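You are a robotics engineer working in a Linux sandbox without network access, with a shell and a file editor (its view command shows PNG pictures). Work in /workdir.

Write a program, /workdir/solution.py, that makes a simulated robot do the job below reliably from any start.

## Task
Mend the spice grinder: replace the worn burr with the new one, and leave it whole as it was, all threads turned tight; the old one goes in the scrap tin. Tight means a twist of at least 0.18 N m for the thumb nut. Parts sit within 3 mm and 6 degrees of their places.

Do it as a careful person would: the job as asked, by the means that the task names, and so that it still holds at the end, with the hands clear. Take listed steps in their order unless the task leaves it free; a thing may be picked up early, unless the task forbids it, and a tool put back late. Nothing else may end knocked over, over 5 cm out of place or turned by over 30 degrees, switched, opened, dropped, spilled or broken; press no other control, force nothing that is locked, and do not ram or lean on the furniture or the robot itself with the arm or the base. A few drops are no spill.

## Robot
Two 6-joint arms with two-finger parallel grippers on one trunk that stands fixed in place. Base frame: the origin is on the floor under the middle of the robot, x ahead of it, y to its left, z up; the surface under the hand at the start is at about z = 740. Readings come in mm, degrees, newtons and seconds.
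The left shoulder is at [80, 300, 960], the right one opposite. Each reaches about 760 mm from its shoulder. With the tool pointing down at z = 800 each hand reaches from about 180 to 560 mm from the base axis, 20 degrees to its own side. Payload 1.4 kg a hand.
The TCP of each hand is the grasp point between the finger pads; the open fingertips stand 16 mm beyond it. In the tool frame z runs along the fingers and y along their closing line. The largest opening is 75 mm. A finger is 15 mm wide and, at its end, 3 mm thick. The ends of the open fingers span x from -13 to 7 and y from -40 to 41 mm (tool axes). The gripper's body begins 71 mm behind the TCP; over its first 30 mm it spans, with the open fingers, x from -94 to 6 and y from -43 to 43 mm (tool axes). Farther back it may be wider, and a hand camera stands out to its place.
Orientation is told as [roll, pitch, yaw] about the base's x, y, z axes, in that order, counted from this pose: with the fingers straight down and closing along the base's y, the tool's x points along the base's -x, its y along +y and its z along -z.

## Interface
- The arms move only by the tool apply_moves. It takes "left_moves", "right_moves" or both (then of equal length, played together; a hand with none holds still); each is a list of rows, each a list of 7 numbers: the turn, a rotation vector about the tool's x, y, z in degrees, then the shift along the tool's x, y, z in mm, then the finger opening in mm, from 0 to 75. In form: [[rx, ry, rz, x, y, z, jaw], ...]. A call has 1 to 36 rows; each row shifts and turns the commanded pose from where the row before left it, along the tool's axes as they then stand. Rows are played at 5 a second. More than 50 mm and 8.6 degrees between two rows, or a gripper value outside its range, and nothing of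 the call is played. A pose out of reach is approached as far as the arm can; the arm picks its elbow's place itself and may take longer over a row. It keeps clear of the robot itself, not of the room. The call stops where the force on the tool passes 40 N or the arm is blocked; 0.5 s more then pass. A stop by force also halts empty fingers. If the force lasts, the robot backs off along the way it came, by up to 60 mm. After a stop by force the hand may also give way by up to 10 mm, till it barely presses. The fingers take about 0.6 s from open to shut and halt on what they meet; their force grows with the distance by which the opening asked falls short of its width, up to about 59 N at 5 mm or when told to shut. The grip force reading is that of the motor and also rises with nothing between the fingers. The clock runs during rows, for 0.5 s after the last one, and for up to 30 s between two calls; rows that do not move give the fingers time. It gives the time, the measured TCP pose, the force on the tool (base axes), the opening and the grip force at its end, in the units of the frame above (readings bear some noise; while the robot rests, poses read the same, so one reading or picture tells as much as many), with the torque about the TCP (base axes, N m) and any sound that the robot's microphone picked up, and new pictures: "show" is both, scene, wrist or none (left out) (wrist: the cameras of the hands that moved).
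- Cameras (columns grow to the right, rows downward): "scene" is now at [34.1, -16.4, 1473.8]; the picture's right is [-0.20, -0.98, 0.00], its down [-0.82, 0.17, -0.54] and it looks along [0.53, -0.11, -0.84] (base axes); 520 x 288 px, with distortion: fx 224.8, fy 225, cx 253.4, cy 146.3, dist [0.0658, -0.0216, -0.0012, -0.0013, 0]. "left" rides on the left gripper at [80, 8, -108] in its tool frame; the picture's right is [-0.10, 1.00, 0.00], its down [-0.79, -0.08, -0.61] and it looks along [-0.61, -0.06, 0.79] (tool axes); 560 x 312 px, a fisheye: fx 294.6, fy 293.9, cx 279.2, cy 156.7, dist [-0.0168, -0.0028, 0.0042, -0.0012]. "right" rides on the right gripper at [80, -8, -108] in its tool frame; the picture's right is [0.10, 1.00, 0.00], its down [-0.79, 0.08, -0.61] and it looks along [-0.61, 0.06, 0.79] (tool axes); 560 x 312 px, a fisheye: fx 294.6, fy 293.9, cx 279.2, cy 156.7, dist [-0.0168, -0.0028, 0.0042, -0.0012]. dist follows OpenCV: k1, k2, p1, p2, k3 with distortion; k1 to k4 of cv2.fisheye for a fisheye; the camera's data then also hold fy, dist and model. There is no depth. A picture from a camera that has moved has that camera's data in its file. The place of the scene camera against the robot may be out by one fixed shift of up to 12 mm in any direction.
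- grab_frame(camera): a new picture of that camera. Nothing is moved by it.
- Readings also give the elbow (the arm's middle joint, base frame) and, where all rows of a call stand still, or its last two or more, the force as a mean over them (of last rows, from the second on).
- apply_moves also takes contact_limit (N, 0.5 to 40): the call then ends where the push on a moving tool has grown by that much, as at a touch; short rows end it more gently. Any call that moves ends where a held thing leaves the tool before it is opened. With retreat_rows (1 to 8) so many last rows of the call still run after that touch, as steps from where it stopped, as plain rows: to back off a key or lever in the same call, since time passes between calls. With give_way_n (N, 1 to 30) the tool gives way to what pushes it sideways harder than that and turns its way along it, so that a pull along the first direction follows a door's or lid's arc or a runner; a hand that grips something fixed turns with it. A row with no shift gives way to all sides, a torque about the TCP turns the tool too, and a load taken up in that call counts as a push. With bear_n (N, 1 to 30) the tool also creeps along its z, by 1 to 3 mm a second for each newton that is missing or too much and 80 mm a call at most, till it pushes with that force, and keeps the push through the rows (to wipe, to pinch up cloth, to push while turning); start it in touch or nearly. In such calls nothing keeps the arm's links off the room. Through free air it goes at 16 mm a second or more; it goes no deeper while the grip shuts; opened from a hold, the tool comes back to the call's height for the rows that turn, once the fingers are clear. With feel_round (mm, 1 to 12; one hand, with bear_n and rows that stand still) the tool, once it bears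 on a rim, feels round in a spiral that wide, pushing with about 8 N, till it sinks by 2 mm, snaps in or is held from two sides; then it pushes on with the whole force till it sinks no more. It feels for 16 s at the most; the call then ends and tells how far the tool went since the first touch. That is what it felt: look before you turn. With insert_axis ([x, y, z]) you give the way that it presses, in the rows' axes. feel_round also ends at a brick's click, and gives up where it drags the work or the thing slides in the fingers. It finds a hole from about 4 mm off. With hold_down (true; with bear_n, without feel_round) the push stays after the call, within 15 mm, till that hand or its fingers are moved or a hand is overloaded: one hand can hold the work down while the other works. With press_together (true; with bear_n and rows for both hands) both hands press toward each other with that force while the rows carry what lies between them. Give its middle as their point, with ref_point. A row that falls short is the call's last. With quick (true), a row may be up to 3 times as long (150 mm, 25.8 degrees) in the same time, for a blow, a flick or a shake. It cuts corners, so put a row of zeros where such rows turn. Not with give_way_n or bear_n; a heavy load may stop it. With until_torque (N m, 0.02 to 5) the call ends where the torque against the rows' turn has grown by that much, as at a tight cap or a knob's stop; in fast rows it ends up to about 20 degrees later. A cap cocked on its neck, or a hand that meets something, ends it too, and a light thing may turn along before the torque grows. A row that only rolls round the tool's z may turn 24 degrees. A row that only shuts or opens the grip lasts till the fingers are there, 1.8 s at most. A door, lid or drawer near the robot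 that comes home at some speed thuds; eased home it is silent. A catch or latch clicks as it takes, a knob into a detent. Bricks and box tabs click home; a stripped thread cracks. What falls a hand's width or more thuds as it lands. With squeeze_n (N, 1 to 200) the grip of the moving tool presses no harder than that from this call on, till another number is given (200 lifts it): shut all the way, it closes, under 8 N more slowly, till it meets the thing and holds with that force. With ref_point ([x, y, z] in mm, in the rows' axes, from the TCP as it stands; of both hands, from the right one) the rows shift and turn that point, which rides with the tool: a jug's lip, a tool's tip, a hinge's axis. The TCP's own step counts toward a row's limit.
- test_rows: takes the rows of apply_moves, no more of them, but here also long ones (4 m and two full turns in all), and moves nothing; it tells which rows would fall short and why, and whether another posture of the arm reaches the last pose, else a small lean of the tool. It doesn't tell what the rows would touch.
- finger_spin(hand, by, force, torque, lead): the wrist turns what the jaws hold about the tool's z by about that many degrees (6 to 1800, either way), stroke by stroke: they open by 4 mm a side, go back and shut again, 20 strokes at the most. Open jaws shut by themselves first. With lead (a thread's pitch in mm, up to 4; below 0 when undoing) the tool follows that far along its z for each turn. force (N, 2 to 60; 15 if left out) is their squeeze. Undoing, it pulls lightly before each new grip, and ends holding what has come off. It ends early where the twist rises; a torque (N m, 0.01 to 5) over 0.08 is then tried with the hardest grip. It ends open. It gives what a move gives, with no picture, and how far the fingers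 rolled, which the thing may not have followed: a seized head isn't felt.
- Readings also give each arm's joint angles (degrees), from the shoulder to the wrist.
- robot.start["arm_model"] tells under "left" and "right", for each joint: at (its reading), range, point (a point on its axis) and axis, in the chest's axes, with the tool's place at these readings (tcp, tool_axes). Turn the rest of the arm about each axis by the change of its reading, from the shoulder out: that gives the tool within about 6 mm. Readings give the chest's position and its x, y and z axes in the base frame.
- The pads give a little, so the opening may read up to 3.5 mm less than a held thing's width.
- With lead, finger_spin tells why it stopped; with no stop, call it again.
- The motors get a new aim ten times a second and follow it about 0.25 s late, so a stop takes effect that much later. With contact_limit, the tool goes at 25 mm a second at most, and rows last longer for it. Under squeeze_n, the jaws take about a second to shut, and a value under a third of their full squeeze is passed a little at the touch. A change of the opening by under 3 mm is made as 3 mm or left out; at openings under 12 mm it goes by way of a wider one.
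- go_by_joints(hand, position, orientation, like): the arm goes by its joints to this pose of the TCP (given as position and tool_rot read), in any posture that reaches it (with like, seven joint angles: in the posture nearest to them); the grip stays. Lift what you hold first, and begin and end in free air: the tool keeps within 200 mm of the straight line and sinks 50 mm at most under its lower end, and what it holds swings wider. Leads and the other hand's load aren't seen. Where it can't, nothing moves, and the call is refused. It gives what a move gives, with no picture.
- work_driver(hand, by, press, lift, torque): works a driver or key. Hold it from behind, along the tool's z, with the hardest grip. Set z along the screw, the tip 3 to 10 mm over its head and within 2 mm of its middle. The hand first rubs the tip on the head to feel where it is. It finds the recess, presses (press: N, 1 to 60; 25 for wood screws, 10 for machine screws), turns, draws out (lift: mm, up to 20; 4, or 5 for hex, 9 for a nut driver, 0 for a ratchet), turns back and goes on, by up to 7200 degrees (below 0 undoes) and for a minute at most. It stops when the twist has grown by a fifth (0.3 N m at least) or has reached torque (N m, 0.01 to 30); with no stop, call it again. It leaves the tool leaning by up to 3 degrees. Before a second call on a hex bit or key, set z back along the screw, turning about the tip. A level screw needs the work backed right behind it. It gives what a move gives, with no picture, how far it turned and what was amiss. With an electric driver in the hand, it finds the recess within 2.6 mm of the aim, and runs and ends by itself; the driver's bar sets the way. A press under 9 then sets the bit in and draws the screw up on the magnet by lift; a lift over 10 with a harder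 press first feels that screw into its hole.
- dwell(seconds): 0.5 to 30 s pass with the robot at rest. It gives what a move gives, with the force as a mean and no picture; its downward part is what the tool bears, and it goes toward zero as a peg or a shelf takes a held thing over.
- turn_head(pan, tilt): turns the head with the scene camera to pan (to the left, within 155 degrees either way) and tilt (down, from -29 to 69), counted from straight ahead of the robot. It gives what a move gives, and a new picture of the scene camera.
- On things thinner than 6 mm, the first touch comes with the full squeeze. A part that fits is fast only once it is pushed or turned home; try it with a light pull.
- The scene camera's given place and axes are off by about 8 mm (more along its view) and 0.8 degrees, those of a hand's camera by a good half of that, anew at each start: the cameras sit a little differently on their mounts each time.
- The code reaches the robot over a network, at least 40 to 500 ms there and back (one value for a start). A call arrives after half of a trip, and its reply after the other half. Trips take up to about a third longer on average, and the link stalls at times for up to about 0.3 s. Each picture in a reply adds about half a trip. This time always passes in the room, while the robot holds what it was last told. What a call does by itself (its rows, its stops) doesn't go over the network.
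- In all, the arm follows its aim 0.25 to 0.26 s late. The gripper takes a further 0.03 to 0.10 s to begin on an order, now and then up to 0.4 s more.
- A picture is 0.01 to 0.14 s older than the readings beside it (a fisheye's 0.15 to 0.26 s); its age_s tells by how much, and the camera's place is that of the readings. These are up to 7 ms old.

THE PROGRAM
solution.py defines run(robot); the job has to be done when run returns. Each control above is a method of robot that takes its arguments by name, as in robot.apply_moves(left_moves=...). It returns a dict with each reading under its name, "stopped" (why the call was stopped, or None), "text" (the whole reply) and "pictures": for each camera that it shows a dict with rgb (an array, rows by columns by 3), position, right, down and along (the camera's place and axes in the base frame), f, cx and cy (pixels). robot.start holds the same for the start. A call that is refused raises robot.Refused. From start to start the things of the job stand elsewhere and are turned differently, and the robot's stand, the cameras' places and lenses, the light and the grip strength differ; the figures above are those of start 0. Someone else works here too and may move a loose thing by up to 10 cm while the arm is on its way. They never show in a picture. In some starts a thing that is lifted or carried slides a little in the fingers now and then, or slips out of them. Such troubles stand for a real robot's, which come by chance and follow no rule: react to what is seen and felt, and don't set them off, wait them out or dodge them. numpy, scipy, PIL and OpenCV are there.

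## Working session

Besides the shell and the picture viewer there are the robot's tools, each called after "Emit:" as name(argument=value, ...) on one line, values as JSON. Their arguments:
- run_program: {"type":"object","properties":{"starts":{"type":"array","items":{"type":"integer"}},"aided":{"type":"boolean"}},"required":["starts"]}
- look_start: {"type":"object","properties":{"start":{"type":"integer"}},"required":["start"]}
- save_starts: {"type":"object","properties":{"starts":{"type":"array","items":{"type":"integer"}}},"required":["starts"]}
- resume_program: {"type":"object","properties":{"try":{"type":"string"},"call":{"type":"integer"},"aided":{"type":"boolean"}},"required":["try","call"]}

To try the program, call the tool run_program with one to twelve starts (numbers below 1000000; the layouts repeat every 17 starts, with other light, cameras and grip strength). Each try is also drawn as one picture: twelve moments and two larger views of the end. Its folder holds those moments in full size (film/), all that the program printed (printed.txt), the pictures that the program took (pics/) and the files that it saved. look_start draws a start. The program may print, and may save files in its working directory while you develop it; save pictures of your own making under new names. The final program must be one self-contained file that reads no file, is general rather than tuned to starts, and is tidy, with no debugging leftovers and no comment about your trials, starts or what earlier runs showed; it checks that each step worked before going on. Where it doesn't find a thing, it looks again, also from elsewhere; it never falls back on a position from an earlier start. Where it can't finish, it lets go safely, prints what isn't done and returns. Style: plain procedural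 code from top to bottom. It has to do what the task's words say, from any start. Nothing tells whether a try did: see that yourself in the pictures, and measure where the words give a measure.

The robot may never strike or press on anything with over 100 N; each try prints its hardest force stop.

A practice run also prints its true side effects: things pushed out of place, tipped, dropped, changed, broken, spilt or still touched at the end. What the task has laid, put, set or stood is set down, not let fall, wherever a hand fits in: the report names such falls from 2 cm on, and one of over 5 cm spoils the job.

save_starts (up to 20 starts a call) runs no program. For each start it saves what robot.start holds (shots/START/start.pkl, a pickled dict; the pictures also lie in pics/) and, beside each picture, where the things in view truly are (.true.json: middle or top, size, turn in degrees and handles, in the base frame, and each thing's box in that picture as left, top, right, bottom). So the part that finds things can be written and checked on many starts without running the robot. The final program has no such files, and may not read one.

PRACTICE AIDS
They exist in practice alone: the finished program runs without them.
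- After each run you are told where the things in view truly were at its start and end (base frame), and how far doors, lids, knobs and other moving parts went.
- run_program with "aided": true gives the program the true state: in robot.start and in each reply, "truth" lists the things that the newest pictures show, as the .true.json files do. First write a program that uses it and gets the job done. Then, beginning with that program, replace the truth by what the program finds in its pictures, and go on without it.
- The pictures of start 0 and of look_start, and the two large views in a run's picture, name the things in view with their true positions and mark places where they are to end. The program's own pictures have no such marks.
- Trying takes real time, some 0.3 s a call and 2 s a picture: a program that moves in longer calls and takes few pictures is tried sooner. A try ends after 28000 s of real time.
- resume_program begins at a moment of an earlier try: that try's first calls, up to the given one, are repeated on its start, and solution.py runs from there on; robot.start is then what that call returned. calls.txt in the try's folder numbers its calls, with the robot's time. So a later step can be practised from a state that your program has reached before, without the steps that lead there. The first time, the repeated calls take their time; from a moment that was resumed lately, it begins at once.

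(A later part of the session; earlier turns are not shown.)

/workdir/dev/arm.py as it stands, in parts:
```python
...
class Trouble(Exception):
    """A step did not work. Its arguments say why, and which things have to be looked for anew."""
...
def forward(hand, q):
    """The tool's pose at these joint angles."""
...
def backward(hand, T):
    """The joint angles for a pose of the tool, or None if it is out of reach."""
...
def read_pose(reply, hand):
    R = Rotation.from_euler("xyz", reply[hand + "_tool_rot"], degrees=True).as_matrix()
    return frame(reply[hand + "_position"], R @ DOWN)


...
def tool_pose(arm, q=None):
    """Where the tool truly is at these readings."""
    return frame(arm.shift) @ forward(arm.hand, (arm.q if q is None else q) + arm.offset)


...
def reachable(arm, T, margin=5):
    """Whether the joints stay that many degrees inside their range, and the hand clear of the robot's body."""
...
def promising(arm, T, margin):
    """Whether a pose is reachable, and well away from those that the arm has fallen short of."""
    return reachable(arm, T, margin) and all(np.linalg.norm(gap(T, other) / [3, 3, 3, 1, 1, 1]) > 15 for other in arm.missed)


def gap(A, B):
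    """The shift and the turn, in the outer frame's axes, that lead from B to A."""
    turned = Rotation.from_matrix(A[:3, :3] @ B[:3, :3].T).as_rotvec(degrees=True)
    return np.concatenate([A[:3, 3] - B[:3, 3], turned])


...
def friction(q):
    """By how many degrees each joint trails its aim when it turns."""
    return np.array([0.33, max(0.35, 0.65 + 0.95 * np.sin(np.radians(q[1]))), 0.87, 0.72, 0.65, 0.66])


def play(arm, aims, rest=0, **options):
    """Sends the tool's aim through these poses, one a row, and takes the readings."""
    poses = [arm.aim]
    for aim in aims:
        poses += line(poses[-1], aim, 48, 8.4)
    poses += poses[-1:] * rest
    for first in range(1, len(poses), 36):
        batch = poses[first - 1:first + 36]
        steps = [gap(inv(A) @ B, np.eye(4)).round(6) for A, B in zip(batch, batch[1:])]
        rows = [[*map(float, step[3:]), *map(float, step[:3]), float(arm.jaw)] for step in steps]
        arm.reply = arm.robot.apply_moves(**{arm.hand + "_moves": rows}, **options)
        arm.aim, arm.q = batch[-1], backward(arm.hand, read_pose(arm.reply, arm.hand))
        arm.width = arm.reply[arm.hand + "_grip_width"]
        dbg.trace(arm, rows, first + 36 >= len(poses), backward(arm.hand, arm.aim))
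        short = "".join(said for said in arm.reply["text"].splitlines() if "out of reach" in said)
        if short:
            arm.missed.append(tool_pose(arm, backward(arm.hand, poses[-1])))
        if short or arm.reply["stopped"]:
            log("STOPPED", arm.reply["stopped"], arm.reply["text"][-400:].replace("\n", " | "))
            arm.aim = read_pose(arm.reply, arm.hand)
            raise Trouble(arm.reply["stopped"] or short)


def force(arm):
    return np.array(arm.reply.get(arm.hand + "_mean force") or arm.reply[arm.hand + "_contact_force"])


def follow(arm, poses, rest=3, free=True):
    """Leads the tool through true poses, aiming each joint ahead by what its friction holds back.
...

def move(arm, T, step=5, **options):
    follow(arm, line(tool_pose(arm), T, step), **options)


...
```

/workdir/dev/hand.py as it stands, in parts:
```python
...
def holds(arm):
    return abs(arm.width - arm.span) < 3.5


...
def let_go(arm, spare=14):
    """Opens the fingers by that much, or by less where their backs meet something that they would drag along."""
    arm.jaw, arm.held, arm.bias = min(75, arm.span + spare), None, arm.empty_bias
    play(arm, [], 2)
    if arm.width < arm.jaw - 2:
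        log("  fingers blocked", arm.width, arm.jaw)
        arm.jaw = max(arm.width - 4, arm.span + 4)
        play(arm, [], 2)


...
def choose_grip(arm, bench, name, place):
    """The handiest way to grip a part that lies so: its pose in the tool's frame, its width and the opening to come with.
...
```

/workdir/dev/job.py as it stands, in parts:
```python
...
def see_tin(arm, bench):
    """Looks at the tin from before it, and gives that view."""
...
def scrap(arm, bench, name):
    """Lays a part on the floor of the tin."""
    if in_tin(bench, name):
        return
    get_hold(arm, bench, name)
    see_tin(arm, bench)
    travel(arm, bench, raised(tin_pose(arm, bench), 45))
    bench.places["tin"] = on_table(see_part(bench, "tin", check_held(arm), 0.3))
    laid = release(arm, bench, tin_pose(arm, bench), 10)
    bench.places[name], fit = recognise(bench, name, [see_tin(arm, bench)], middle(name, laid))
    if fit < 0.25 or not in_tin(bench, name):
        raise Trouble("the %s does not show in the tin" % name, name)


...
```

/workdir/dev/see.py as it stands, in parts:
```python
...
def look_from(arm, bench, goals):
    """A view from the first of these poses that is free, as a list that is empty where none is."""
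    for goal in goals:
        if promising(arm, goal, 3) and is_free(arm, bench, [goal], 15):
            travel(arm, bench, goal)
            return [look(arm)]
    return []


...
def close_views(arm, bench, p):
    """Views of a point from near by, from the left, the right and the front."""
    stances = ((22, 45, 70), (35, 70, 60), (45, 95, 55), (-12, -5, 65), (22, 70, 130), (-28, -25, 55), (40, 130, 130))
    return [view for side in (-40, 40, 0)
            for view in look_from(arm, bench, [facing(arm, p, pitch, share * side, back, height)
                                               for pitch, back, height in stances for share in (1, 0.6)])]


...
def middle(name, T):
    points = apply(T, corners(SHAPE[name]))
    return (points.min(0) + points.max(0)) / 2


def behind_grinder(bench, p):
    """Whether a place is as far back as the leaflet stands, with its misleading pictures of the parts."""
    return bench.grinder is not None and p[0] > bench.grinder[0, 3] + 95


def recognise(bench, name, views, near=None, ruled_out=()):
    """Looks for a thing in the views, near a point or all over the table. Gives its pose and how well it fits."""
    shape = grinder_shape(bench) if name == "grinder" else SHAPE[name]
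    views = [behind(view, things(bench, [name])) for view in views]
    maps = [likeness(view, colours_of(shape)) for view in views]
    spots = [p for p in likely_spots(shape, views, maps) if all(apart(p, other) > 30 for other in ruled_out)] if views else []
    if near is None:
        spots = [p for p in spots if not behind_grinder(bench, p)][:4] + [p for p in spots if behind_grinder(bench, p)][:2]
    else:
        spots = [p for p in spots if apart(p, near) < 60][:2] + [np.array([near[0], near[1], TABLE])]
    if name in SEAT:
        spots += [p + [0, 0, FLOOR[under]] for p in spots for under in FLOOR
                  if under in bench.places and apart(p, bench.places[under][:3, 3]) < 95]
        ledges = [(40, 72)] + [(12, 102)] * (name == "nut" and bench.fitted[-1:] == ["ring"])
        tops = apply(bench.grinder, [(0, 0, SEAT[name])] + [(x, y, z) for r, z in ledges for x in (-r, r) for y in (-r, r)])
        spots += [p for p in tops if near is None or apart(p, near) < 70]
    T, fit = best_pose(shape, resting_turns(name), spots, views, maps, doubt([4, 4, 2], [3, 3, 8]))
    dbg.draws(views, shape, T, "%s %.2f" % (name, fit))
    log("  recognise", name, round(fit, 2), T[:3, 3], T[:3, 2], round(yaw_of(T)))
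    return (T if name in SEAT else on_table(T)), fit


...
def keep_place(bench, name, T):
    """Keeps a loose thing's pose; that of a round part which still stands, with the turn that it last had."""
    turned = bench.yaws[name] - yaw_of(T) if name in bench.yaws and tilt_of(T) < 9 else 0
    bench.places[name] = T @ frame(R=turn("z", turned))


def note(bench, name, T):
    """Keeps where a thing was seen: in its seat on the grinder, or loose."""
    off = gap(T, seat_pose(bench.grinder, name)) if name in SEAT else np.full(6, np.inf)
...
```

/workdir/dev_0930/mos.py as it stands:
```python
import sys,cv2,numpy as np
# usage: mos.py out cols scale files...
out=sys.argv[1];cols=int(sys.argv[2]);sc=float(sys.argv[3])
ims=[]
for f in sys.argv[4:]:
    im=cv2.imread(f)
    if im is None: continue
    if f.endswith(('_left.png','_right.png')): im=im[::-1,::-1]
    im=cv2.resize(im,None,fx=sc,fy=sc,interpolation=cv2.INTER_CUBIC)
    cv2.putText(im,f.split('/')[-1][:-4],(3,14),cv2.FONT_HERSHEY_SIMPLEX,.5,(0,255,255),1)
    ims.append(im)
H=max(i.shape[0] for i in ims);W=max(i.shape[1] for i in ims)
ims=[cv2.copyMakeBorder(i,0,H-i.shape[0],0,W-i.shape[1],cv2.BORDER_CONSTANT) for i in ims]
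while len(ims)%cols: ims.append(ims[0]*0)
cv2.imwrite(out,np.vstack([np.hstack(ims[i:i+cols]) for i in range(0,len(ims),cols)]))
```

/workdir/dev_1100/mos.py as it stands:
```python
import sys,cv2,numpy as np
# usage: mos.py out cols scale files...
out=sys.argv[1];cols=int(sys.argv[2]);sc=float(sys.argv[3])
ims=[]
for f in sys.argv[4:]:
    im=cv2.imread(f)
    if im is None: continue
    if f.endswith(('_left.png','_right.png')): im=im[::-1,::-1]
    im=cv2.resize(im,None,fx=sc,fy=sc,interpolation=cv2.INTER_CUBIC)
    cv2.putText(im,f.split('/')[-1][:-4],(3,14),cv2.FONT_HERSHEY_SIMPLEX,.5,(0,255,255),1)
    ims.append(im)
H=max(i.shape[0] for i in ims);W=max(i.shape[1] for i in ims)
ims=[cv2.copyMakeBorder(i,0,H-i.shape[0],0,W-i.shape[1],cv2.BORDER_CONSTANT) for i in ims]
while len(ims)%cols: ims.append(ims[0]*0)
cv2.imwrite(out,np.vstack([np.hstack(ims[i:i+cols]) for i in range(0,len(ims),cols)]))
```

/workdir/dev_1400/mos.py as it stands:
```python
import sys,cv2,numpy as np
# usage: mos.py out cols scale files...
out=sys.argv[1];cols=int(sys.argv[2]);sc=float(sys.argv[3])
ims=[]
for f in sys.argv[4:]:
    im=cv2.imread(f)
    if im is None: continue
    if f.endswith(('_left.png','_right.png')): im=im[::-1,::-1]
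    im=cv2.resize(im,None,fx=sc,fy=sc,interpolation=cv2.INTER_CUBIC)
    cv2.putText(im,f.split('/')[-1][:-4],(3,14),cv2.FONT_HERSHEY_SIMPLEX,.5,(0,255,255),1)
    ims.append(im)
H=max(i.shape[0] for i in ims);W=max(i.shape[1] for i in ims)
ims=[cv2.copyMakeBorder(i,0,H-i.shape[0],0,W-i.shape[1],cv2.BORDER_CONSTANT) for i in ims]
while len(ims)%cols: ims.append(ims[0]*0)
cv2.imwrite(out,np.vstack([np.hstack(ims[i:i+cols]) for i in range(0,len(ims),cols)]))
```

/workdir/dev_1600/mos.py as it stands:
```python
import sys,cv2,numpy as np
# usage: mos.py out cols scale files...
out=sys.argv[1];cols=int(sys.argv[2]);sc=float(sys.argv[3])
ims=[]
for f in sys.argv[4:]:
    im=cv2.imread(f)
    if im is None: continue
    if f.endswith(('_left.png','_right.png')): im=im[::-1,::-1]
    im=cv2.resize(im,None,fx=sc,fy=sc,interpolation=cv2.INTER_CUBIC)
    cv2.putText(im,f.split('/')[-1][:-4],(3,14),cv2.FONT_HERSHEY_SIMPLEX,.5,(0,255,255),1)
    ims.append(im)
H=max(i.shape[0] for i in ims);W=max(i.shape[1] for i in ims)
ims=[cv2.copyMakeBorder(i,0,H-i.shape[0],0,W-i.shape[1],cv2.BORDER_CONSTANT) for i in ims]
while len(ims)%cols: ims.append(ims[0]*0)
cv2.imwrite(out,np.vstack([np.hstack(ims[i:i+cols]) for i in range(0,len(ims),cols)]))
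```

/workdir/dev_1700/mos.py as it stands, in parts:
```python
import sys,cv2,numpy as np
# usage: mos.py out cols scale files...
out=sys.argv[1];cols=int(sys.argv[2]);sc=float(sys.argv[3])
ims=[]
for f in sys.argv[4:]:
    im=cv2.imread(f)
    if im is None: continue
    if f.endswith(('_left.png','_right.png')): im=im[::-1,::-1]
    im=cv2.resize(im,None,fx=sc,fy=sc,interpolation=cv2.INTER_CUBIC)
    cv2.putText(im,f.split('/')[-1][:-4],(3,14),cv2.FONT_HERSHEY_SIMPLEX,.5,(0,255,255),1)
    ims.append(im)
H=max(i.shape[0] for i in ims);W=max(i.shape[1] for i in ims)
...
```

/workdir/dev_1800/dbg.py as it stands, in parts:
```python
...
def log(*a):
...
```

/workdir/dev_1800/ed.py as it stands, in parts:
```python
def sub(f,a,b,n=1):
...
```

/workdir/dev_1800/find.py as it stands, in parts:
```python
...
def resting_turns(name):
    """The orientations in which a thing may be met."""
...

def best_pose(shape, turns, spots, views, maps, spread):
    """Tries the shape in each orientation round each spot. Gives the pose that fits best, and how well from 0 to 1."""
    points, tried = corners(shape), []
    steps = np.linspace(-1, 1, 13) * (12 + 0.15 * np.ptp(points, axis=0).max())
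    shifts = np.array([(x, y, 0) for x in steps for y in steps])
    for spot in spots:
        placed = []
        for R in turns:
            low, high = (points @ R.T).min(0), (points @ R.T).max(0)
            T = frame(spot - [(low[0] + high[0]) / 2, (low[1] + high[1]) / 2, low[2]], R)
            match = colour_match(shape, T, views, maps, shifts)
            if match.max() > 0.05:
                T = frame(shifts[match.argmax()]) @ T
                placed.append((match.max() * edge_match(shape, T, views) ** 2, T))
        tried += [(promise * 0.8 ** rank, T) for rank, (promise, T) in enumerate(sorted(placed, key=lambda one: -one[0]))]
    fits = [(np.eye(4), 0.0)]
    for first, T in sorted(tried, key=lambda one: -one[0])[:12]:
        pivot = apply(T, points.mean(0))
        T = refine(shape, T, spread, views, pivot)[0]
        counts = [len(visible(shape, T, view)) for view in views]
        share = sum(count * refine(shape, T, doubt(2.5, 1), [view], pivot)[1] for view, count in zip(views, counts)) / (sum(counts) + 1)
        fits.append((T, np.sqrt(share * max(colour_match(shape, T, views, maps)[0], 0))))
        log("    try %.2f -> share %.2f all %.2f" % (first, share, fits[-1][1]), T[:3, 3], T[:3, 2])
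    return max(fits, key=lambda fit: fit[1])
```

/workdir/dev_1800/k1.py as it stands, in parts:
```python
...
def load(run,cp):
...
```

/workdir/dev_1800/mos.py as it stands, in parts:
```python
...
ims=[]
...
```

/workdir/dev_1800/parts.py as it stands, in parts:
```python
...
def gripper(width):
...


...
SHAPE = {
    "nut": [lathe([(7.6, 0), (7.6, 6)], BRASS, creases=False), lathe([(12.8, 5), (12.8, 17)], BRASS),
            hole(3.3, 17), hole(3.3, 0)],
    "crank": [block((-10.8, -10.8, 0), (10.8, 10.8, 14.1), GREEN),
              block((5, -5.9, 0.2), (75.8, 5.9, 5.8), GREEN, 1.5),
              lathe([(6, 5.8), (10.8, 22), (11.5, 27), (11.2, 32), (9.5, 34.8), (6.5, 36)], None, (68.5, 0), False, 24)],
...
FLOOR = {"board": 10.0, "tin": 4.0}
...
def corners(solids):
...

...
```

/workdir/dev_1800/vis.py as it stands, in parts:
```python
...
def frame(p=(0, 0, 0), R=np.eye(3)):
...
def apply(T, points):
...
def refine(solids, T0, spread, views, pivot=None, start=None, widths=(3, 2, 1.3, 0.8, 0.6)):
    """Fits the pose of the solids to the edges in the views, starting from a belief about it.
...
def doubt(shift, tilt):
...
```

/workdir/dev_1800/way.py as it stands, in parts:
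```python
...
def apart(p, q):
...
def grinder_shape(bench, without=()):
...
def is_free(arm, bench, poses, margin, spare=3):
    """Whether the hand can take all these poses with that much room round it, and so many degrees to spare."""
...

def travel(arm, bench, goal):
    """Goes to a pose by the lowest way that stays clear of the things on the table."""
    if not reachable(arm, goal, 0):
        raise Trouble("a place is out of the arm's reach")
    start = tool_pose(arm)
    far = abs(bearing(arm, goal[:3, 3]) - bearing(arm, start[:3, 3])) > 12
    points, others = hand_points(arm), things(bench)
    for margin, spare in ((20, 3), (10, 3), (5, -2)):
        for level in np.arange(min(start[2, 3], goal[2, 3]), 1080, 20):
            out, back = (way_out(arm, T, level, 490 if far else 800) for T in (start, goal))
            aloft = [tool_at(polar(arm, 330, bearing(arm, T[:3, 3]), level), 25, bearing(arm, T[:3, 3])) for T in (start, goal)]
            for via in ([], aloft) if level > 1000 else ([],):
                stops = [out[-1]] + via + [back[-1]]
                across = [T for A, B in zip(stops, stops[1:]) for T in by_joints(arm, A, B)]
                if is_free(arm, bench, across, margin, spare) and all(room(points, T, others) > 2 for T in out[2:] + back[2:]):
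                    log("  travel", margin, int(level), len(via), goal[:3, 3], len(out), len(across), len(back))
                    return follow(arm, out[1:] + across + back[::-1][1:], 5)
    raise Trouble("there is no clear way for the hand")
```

```bash
cd /workdir; sed -n '/MISCHIEF 05/,/TROUBLE 814/p' runs/031_start204/log.txt | grep "recognise" | cut -c1-120; python3 - <<'E'
import pickle,glob
fs=sorted(glob.glob('/workdir/runs/031_start204/v*.pkl'))
print([f[-7:-4] for f in fs if 578<pickle.load(open(f,'rb'))['t']<700])
E
sed -n '1,/^def likely_spots/p' dev/find.py
```

```text
  recognise worn burr 0.5 [522.6  134.04 755.7 ] [ 0.91 -0.42 -0.01] -25
  recognise worn burr 0.4 [ 662.54 -312.94  759.96] [-0.69 -0.56 -0.45] -141
  recognise worn burr 0.28 [302.2  136.5  759.89] [-0.86 -0.17 -0.48] -168
  recognise worn burr 0.21 [312.46 149.38 758.34] [-0.89  0.08 -0.46] -185
  recognise worn burr 0.53 [519.22 134.09 756.55] [ 0.85 -0.52 -0.01] -32
  recognise worn burr 0.36 [ 657.02 -329.35  746.34] [ 0.44 -0.11  0.89] -14
  recognise worn burr 0.29 [ 349.97 -246.35  760.06] [-0.82  0.37 -0.42] -205
  recognise worn burr 0.32 [ 352.06 -237.89  757.92] [-0.7   0.42 -0.57] -211
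  recognise worn burr 0.35 [525.72 141.37 755.16] [ 0.54 -0.84  0.02] -57
  recognise worn burr 0.34 [ 656.17 -309.1   746.77] [ 0.36 -0.37  0.86] -45
  recognise worn burr 0.25 [304.94 116.56 755.8 ] [-0.99  0.1  -0.04] -186
  recognise worn burr 0.46 [518.25 136.38 756.19] [ 0.87 -0.49  0.  ] -29
  recognise worn burr 0.38 [ 662.07 -322.99  759.27] [-0.72 -0.5  -0.48] -145
  recognise worn burr 0.34 [302.2  127.51 755.53] [-0.97  0.22 -0.01] -193
  recognise worn burr 0.2 [312.89 140.9  756.12] [-0.88  0.47 -0.02] -208
['068', '069', '070', '071', '072', '073', '074', '075', '076', '077', '078', '079']
from parts import *

# Brightness, red against green and green against blue, as logarithms against the table's: mean and spread.
HUES = {GREEN: ((-0.55, -0.48, -0.2), (0.4, 0.11, 0.09)), BRASS: ((-0.45, 0.03, 0.55), (0.45, 0.13, 0.2)),
        STEEL: ((-0.2, -0.21, -0.17), (0.4, 0.06, 0.06)), WHITE: ((0.43, -0.25, -0.24), (0.3, 0.05, 0.055)),
        DARK: ((-0.9, 0.02, 0.0), (0.25, 0.08, 0.08)), RED: ((-0.4, 0.78, -0.13), (0.35, 0.2, 0.1)),
        PALE: ((0.67, -0.22, -0.08), (0.14, 0.065, 0.06)), WOOD: ((-0.05, 0.0, 0.0), (0.25, 0.05, 0.06))}
TABLE_GRID = np.stack(np.meshgrid(np.arange(220, 780, 5.0), np.arange(-760, 300, 5.0), TABLE, indexing="ij"), -1)[:, :, 0]


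def pixels_of(view, points):
    """Where points of the room show in a view; those behind the camera land outside the picture."""
    X = apply(inv(view[1]), points)
    return np.where(X[..., 2:] > 5, project(view[0], X), -10)


def pick(image, uv):
    """The values of an image at these pixels, and zero outside it."""
    u, v = np.round(uv[..., 0]).astype(int), np.round(uv[..., 1]).astype(int)
    height, width = image.shape
    return image[v.clip(0, height - 1), u.clip(0, width - 1)] * ((u >= 0) & (u < width) & (v >= 0) & (v < height))


def paint(view, items, value):
    """An image of things in a view, each piece drawn over those before it with the value for its colour."""
    image = np.zeros(view[0]["rgb"].shape[:2], np.uint8)
    for solids, T in items:
        for s in solids:
            X = apply(inv(view[1]) @ T, np.vstack([s["a"], s["b"], (s["a"] + s["b"]) / 2]))
            if (X[:, 2] > 5).any():
                outline_uv = project(view[0], X[X[:, 2] > 5]).round().astype(np.int32)
                cv2.fillConvexPoly(image, cv2.convexHull(outline_uv), value(s["colour"]))
    return image


def grown(mask, by):
    return cv2.dilate(mask.astype(np.uint8), cv2.getStructuringElement(cv2.MORPH_ELLIPSE, (2 * by + 1, 2 * by + 1))) > 0


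def colours_of(shape):
    """The colours by which a shape is told from the rest."""
    colours = {s["colour"] for s in shape} & set(HUES)
    if PALE in colours:
        return {PALE, WHITE}
    return colours & {GREEN, BRASS} or ({STEEL, WHITE} if colours & {STEEL, WHITE} else colours)


def likeness(view, colours):
    """How much each pixel looks like one of the colours, and where neither the hand nor a known thing can mislead."""
    pic, hand, known = view[0], view[2][:1], view[2][1:]
    hand = grown(paint(view, hand, lambda colour: 1), 3)
    uv = pixels_of(view, TABLE_GRID[16:76, 30:190].reshape(-1, 3))
    uv = uv[pick(~hand & (paint(view, known, lambda colour: 1) == 0), uv)].round().astype(int)
    logs = np.log(cv2.GaussianBlur(pic["rgb"].astype(np.float32), (0, 0), 0.8) + 10)
    if len(uv) < 20:
        return np.zeros(hand.shape), np.zeros_like(hand)
    hue = (logs - np.median(logs[uv[:, 1], uv[:, 0]], axis=0)) @ np.array([[1 / 3, 1 / 3, 1 / 3], [1, -1, 0], [0, 1, -1]]).T
    fits = {colour: np.exp(-0.5 * (((hue - mean) / spread) ** 2).sum(2)) for colour, (mean, spread) in HUES.items()}
    clear = ~hand & ~grown(paint(view, known, lambda colour: int(colour in colours or colour not in HUES)), 2)
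    return sum(fits[colour] for colour in colours) / (sum(fits.values()) + 0.003) * clear, clear


def colour_match(shape, T, views, maps, shifts=np.zeros((1, 3))):
    """For each shift of the pose: how much more the shape's silhouette has its colours than the rim round it."""
    colours, total, seen = colours_of(shape), np.zeros(len(shifts)), 0.0
    for view, (like, clear) in zip(views, maps):
        drawn = paint(view, [([s for s in shape if s["colour"] != BORE], T)], lambda colour: 2 if colour in colours else 1)
        inside, rim = (np.argwhere(mask)[:, ::-1] for mask in (drawn == 2, grown(drawn, 4) & (drawn == 0)))
        if min(len(inside), len(rim)) > 20:
            way = pixels_of(view, T[:3, 3] + shifts) - pixels_of(view, T[:3, 3])
            inside, rim = (uv[::len(uv) // 200 + 1] + way[:, None] for uv in (inside, rim))
            total += pick(like, inside).mean(1) - 0.7 * pick(like, rim).mean(1)
            seen += pick(clear, inside).mean()
    return total / max(seen, 0.4 * len(views) + 0.2)


def edge_match(shape, T, views):
    """A quick measure of how well the outline lies on edges, when it may slide by some pixels in each view."""
    slides = np.array([(u, v) for u in np.linspace(-9, 9, 13) for v in np.linspace(-9, 9, 13)])
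    total, count = 0.0, 1
    for view in views:
        marks = visible(shape, T, view, 0.02)
        if (marks[:, 9] > 0).any():
            uv, _, normal = in_picture(marks[marks[:, 9] > 0], T, view)
            inner, outer = (sample(tones(view[0], 1.2), uv + slides[:, None] + side * normal) for side in (-1.5, 1.5))
            total, count = total + edge_strength(inner, outer).sum(1).max(), count + len(uv)
    return total / count


def likely_spots(shape, views, maps):
```

```bash
cd /workdir; R=runs/031_start204; python3 dev/mos.py /tmp/m.png 3 0.9 $R/v068_right.png $R/v072_right.png $R/v073_right.png $R/v074_right.png;  sed -n '/MISCHIEF 05/,/TROUBLE 814/p' runs/031_start204/log.txt | head -42 | tail -24 | cut -c1-110
```

```text
    try 0.15 -> share 0.54 all 0.50 [521.03 132.04 759.32] [ 0.72 -0.7  -0.  ]
  recognise worn burr 0.5 [522.6  134.04 755.7 ] [ 0.91 -0.42 -0.01] -25
    try 0.25 -> share 0.28 all 0.33 [ 670.37 -327.36  759.82] [-0.86  0.23 -0.46]
    try 0.20 -> share 0.24 all 0.30 [ 655.27 -321.09  747.74] [ 0.13 -0.45  0.88]
    try 0.16 -> share 0.30 all 0.35 [ 653.51 -320.44  748.31] [ 0.4  -0.23  0.88]
    try 0.13 -> share 0.26 all 0.32 [ 654.68 -327.97  748.77] [0.45 0.14 0.88]
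    try 0.12 -> share 0.17 all 0.19 [ 364.93 -181.74  756.84] [ 0.53 -0.85 -0.01]
    try 0.10 -> share 0.42 all 0.40 [ 662.54 -312.94  759.96] [-0.69 -0.56 -0.45]
    try 0.10 -> share 0.24 all 0.24 [ 379.99 -192.71  759.13] [-0.83  0.31 -0.46]
    try 0.09 -> share 0.20 all 0.22 [332.47  75.57 749.19] [-0.32  0.35  0.88]
    try 0.08 -> share 0.24 all 0.31 [ 653.07 -322.6   747.96] [ 0.46 -0.12  0.88]
    try 0.07 -> share 0.21 all 0.26 [302.79 136.87 759.29] [-0.8  -0.38 -0.46]
    try 0.07 -> share 0.15 all 0.19 [ 383.33 -192.91  759.34] [-0.89  0.03 -0.46]
    try 0.07 -> share 0.20 all 0.22 [333.5   78.91 748.94] [-0.46  0.13  0.88]
  recognise worn burr 0.4 [ 662.54 -312.94  759.96] [-0.69 -0.56 -0.45] -141
    try 0.12 -> share 0.17 all 0.19 [ 364.93 -181.74  756.84] [ 0.53 -0.85 -0.01]
    try 0.10 -> share 0.24 all 0.24 [ 379.99 -192.71  759.13] [-0.83  0.31 -0.46]
    try 0.09 -> share 0.20 all 0.22 [332.47  75.57 749.19] [-0.32  0.35  0.88]
    try 0.07 -> share 0.21 all 0.26 [302.79 136.87 759.29] [-0.8  -0.38 -0.46]
    try 0.07 -> share 0.15 all 0.19 [ 383.33 -192.91  759.34] [-0.89  0.03 -0.46]
    try 0.07 -> share 0.20 all 0.22 [333.5   78.91 748.94] [-0.46  0.13  0.88]
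    try 0.06 -> share 0.30 all 0.26 [332.18  90.46 759.92] [-0.6  -0.65 -0.47]
    try 0.06 -> share 0.21 all 0.24 [299.47 128.68 758.69] [-0.19 -0.87 -0.46]
    try 0.05 -> share 0.23 all 0.23 [ 368.82 -192.44  756.41] [ 0.8 -0.6 -0. ]
```

View /tmp/m.png

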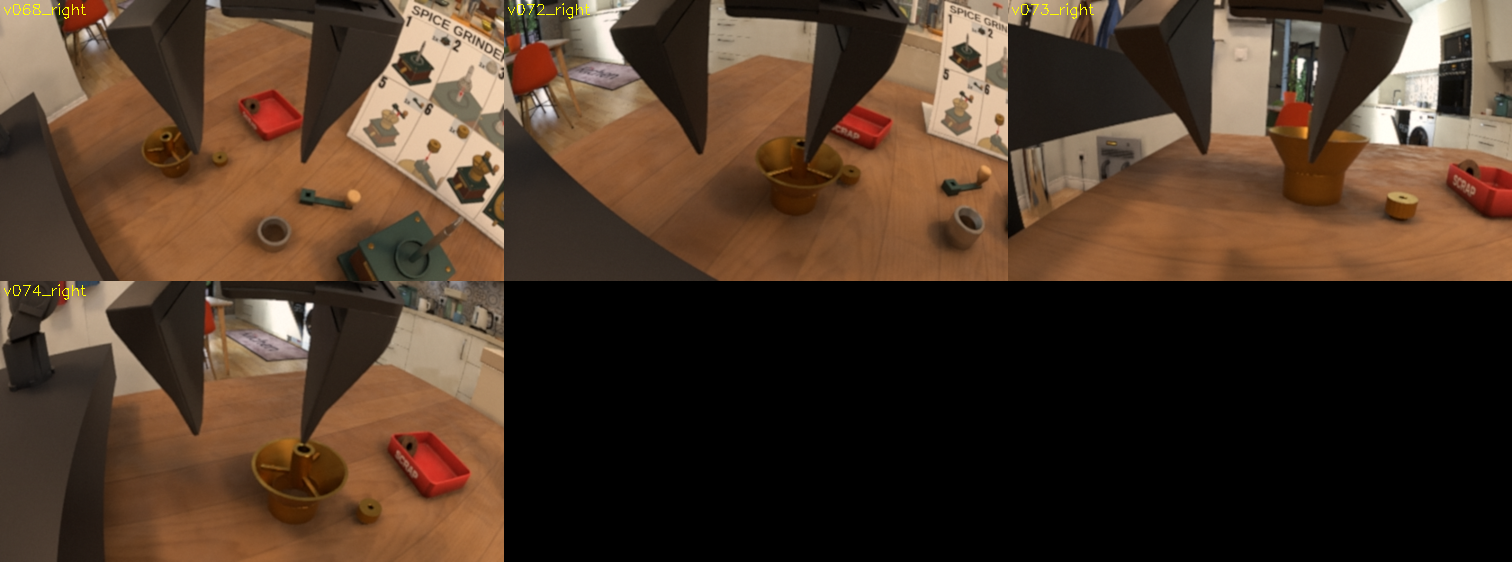

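```bash
cd /workdir/dev; python3 - <<'E'
from ed import sub
# still calls that fall short
sub('arm.py','''        if short:
            arm.missed.append(tool_pose(arm, backward(arm.hand, poses[-1])))
        if short or arm.reply["stopped"]:
''','''        if short and not aims:
            log("STILL SHORT", short)
            arm.aim, short = frame(arm.aim[:3, 3], read_pose(arm.reply, arm.hand)[:3, :3]), ""
        if short:
            arm.missed.append(tool_pose(arm, backward(arm.hand, poses[-1])))
        if short or arm.reply["stopped"]:
''')
sub('arm.py','''    """Sends the tool's aim through these poses, one a row, and takes the readings."""
''','''    """Sends the tool's aim through these poses, one a row, and takes the readings.

    Where the arm falls short while it only stands, its aim keeps its place and takes the turn that the tool has."""
''')
sub('arm.py','''def move(arm, T, step=5, **options):''','''def relax(arm):
    """Where the arm strains against something, aims its joints no farther from where they are than friction holds."""
    if np.linalg.norm(gap(arm.aim, read_pose(arm.reply, arm.hand))[3:]) > 2.4:
        lead, slack = backward(arm.hand, arm.aim) - arm.q - arm.bias, 0.5 * friction(arm.q)
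        play(arm, [forward(arm.hand, arm.q + arm.bias + np.clip(lead, -slack, slack))], 1)
        log("  relaxed", lead, gap(arm.aim, read_pose(arm.reply, arm.hand)), force(arm))


def move(arm, T, step=5, **options):''')
sub('hand.py','''    arm.jaw, arm.held, arm.bias = min(75, arm.span + spare), None, arm.empty_bias
    play(arm, [], 2)
''','''    arm.bias = arm.empty_bias
    relax(arm)
    arm.jaw, arm.held = min(75, arm.span + spare), None
    play(arm, [], 2)
''')
# ways
sub('way.py','''def travel(arm, bench, goal):
    """Goes to a pose by the lowest way that stays clear of the things on the table."""
    if not reachable(arm, goal, 0):
        raise Trouble("a place is out of the arm's reach")
''','''def clear_way(arm, bench, goal):
    """Poses along the lowest way to a pose that stays clear of the things on the table, or None."""
''')
sub('way.py','''                    return follow(arm, out[1:] + across + back[::-1][1:], 5)
    raise Trouble("there is no clear way for the hand")''','''                    return out[1:] + across + back[::-1][1:]
    return None


def travel(arm, bench, goal):
    if not reachable(arm, goal, 0):
        raise Trouble("a place is out of the arm's reach")
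    way = clear_way(arm, bench, goal)
    if not way:
        raise Trouble("there is no clear way for the hand")
    follow(arm, way, 5)''')
sub('see.py','''        if promising(arm, goal, 3) and is_free(arm, bench, [goal], 15):
            travel(arm, bench, goal)
''','''        way = promising(arm, goal, 3) and is_free(arm, bench, [goal], 15) and clear_way(arm, bench, goal)
        if way:
            follow(arm, way, 5)
''')
# recognising
sub('see.py','''    return bench.grinder is not None and p[0] > bench.grinder[0, 3] + 95
''','''    by_holder = any(apart(p, bench.places[name][:3, 3]) < 70 for name in FLOOR if name in bench.places)
    return bench.grinder is not None and p[0] > bench.grinder[0, 3] + 95 and not by_holder
''')
sub('see.py','''def recognise(bench, name, views, near=None, ruled_out=()):
    """Looks for a thing in the views, near a point or all over the table. Gives its pose and how well it fits."""
    shape = grinder_shape(bench) if name == "grinder" else SHAPE[name]
''','''def recognise(bench, name, views, guess=None, ruled_out=()):
    """Looks for a thing in the views, near a guessed pose or all over the table. Gives its pose and how well it fits."""
    if not views:
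        return np.eye(4), 0.0
    shape = grinder_shape(bench) if name == "grinder" else SHAPE[name]
    near = None if guess is None else middle(name, guess)
''')
sub('see.py',''' for other in ruled_out)] if views else []
''',''' for other in ruled_out)]
''')
sub('see.py','''    T, fit = best_pose(shape, resting_turns(name), spots, views, maps, doubt([4, 4, 2], [3, 3, 8]))
''','''    trials = likely_poses(shape, resting_turns(name), spots, views, maps) + [guess] * (guess is not None)
    T, fit = best_pose(shape, trials, views, maps)
''')
sub('see.py','''            bench.places[name] = T
            near = close_views(arm, bench, ruled_out[-1])
            del bench.places[name]
            T, fit = recognise(bench, name, near, ruled_out[-1])
''','''            supposed = SimpleNamespace(grinder=bench.grinder, fitted=bench.fitted, places={**bench.places, name: T})
            near = close_views(arm, supposed, ruled_out[-1])
            T, fit = recognise(bench, name, near, T)
''')
sub('job.py','''[see_tin(arm, bench)], middle(name, laid))''','''[see_tin(arm, bench)], laid)''')
sub('find.py','''def best_pose(shape, turns, spots, views, maps, spread):
    """Tries the shape in each orientation round each spot. Gives the pose that fits best, and how well from 0 to 1."""
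''','''def likely_poses(shape, turns, spots, views, maps):
    """Tries the shape in each orientation round each spot, and gives the poses that promise most."""
''')
sub('find.py','''    fits = [(np.eye(4), 0.0)]
    for first, T in sorted(tried, key=lambda one: -one[0])[:12]:
        pivot = apply(T, points.mean(0))
        T = refine(shape, T, spread, views, pivot)[0]
''','''    return [T for promise, T in sorted(tried, key=lambda one: -one[0])[:12]]


def best_pose(shape, trials, views, maps):
    """Fits the shape to the views from each of these poses. Gives the pose that fits best, and how well from 0 to 1."""
    fits = [(np.eye(4), 0.0)]
    for T in trials:
        pivot = apply(T, corners(shape).mean(0))
        T = refine(shape, T, doubt([4, 4, 2], [3, 3, 8]), views, pivot)[0]
''')
sub('find.py','''"    try %.2f -> share %.2f all %.2f" % (first, share, fits[-1][1])''','''"    try share %.2f all %.2f" % (share, fits[-1][1])''')
E
grep -n "recognise(\|best_pose(" vis.py arm.py parts.py find.py way.py see.py hand.py job.py dry*.py | cut -c1-170
cat > c20.py <<'E'
import pickle,sys
from job import *
import dbg
dbg.LOG=open('/dev/null','w');dbg.draws=lambda *a,**k:0
def views(run,ns):
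    out=[]
    for n in ns:
        v=pickle.load(open('%s/v%03d.pkl'%(run,n),'rb'));out.append((v['pic'],v['C'],[(gripper(v['width']),v['tool'])]))
    return out
run='/workdir/runs/031_start202'
n,N,arm,(bench,)=pickle.load(open(run+'/cp_03_hopper.pkl','rb'))
bench.fitted.remove('hopper')
T,fit=recognise(bench,'hopper',views(run,range(61,65)));print(fit,T[:3,3])
T,fit=recognise(bench,'hopper',views(run,range(65,68)),T);print(fit,T[:3,3],middle('hopper',T))
bench.places['hopper']=T;print(choose_grip(arm,bench,'hopper',T) is not None)
E
python3 c20.py
```

```text
find.py:129:def best_pose(shape, trials, views, maps):
see.py:131:def recognise(bench, name, views, guess=None, ruled_out=()):
see.py:151:    T, fit = best_pose(shape, trials, views, maps)
see.py:162:        T, fit = max((recognise(bench, "grinder", [view]) for view in views), key=lambda found: found[1], default=(None, 0))
see.py:222:        T, fit = recognise(bench, name, views, None, ruled_out)
see.py:227:            T, fit = recognise(bench, name, near, T)
job.py:165:    bench.places[name], fit = recognise(bench, name, [see_tin(arm, bench)], laid)
0.7743200775308203 [ 527.99 -186.95  762.22]
0.7718441902265478 [ 527.62 -187.68  766.45] [ 556.87 -171.06  784.01]
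True
```

```bash
cd /workdir; md5sum solution.py builds/b023.py; ls builds; ls dev; wc -l solution.py dev/{vis,arm,parts,find,way,see,hand,job}.py
```

```text
88f70bc1bb778e7ef43a3f61ca03737b  solution.py
88f70bc1bb778e7ef43a3f61ca03737b  builds/b023.py
b023.py
__pycache__
arm.py
ba.py
build.py
c1.py
c2.py
c20.py
c3.py
c4.py
c5.py
c6.py
c7.py
c8.py
cr.py
crop.py
dbg.py
dry.py
dry2.py
dry3.py
dry4.py
e1.py
e2.py
e3.py
e4.py
e_tmp.py
ed.py
f1.py
f2.py
fin.py
find.py
fing.pkl
fing0.py
fing1.py
fing2.py
fing3.py
fing_b.pkl
g1.pkl
g1.py
g2.pkl
g2.py
g3.py
g4.py
g5.py
h1.py
h2.py
h3.py
h4.py
h5.py
h6.py
hand.py
head.txt
job.py
k1.py
k2.py
k3.py
k4.py
k5.py
lib0.py
lib1.py
m1.py
m2.py
mdl.py
mos.py
n1.py
n2.py
n3.py
n4.py
n5.py
old
ov.py
p1.py
p2.py
p3.py
parts.py
r1.py
rays_old.py
see.py
t1.py
t2.py
u1.py
use.sh
vis.py
way.py
x1.py
x2.py
x3.py
x4.py
x5.py
x6.py
x7.py
x8.py
y1.py
y2.py
y3.py
y4.py
y5.py
y6.py
  1861 solution.py
   280 dev/vis.py
   199 dev/arm.py
   109 dev/parts.py
   139 dev/find.py
   142 dev/way.py
   330 dev/see.py
   307 dev/hand.py
   424 dev/job.py
  3791 total
```

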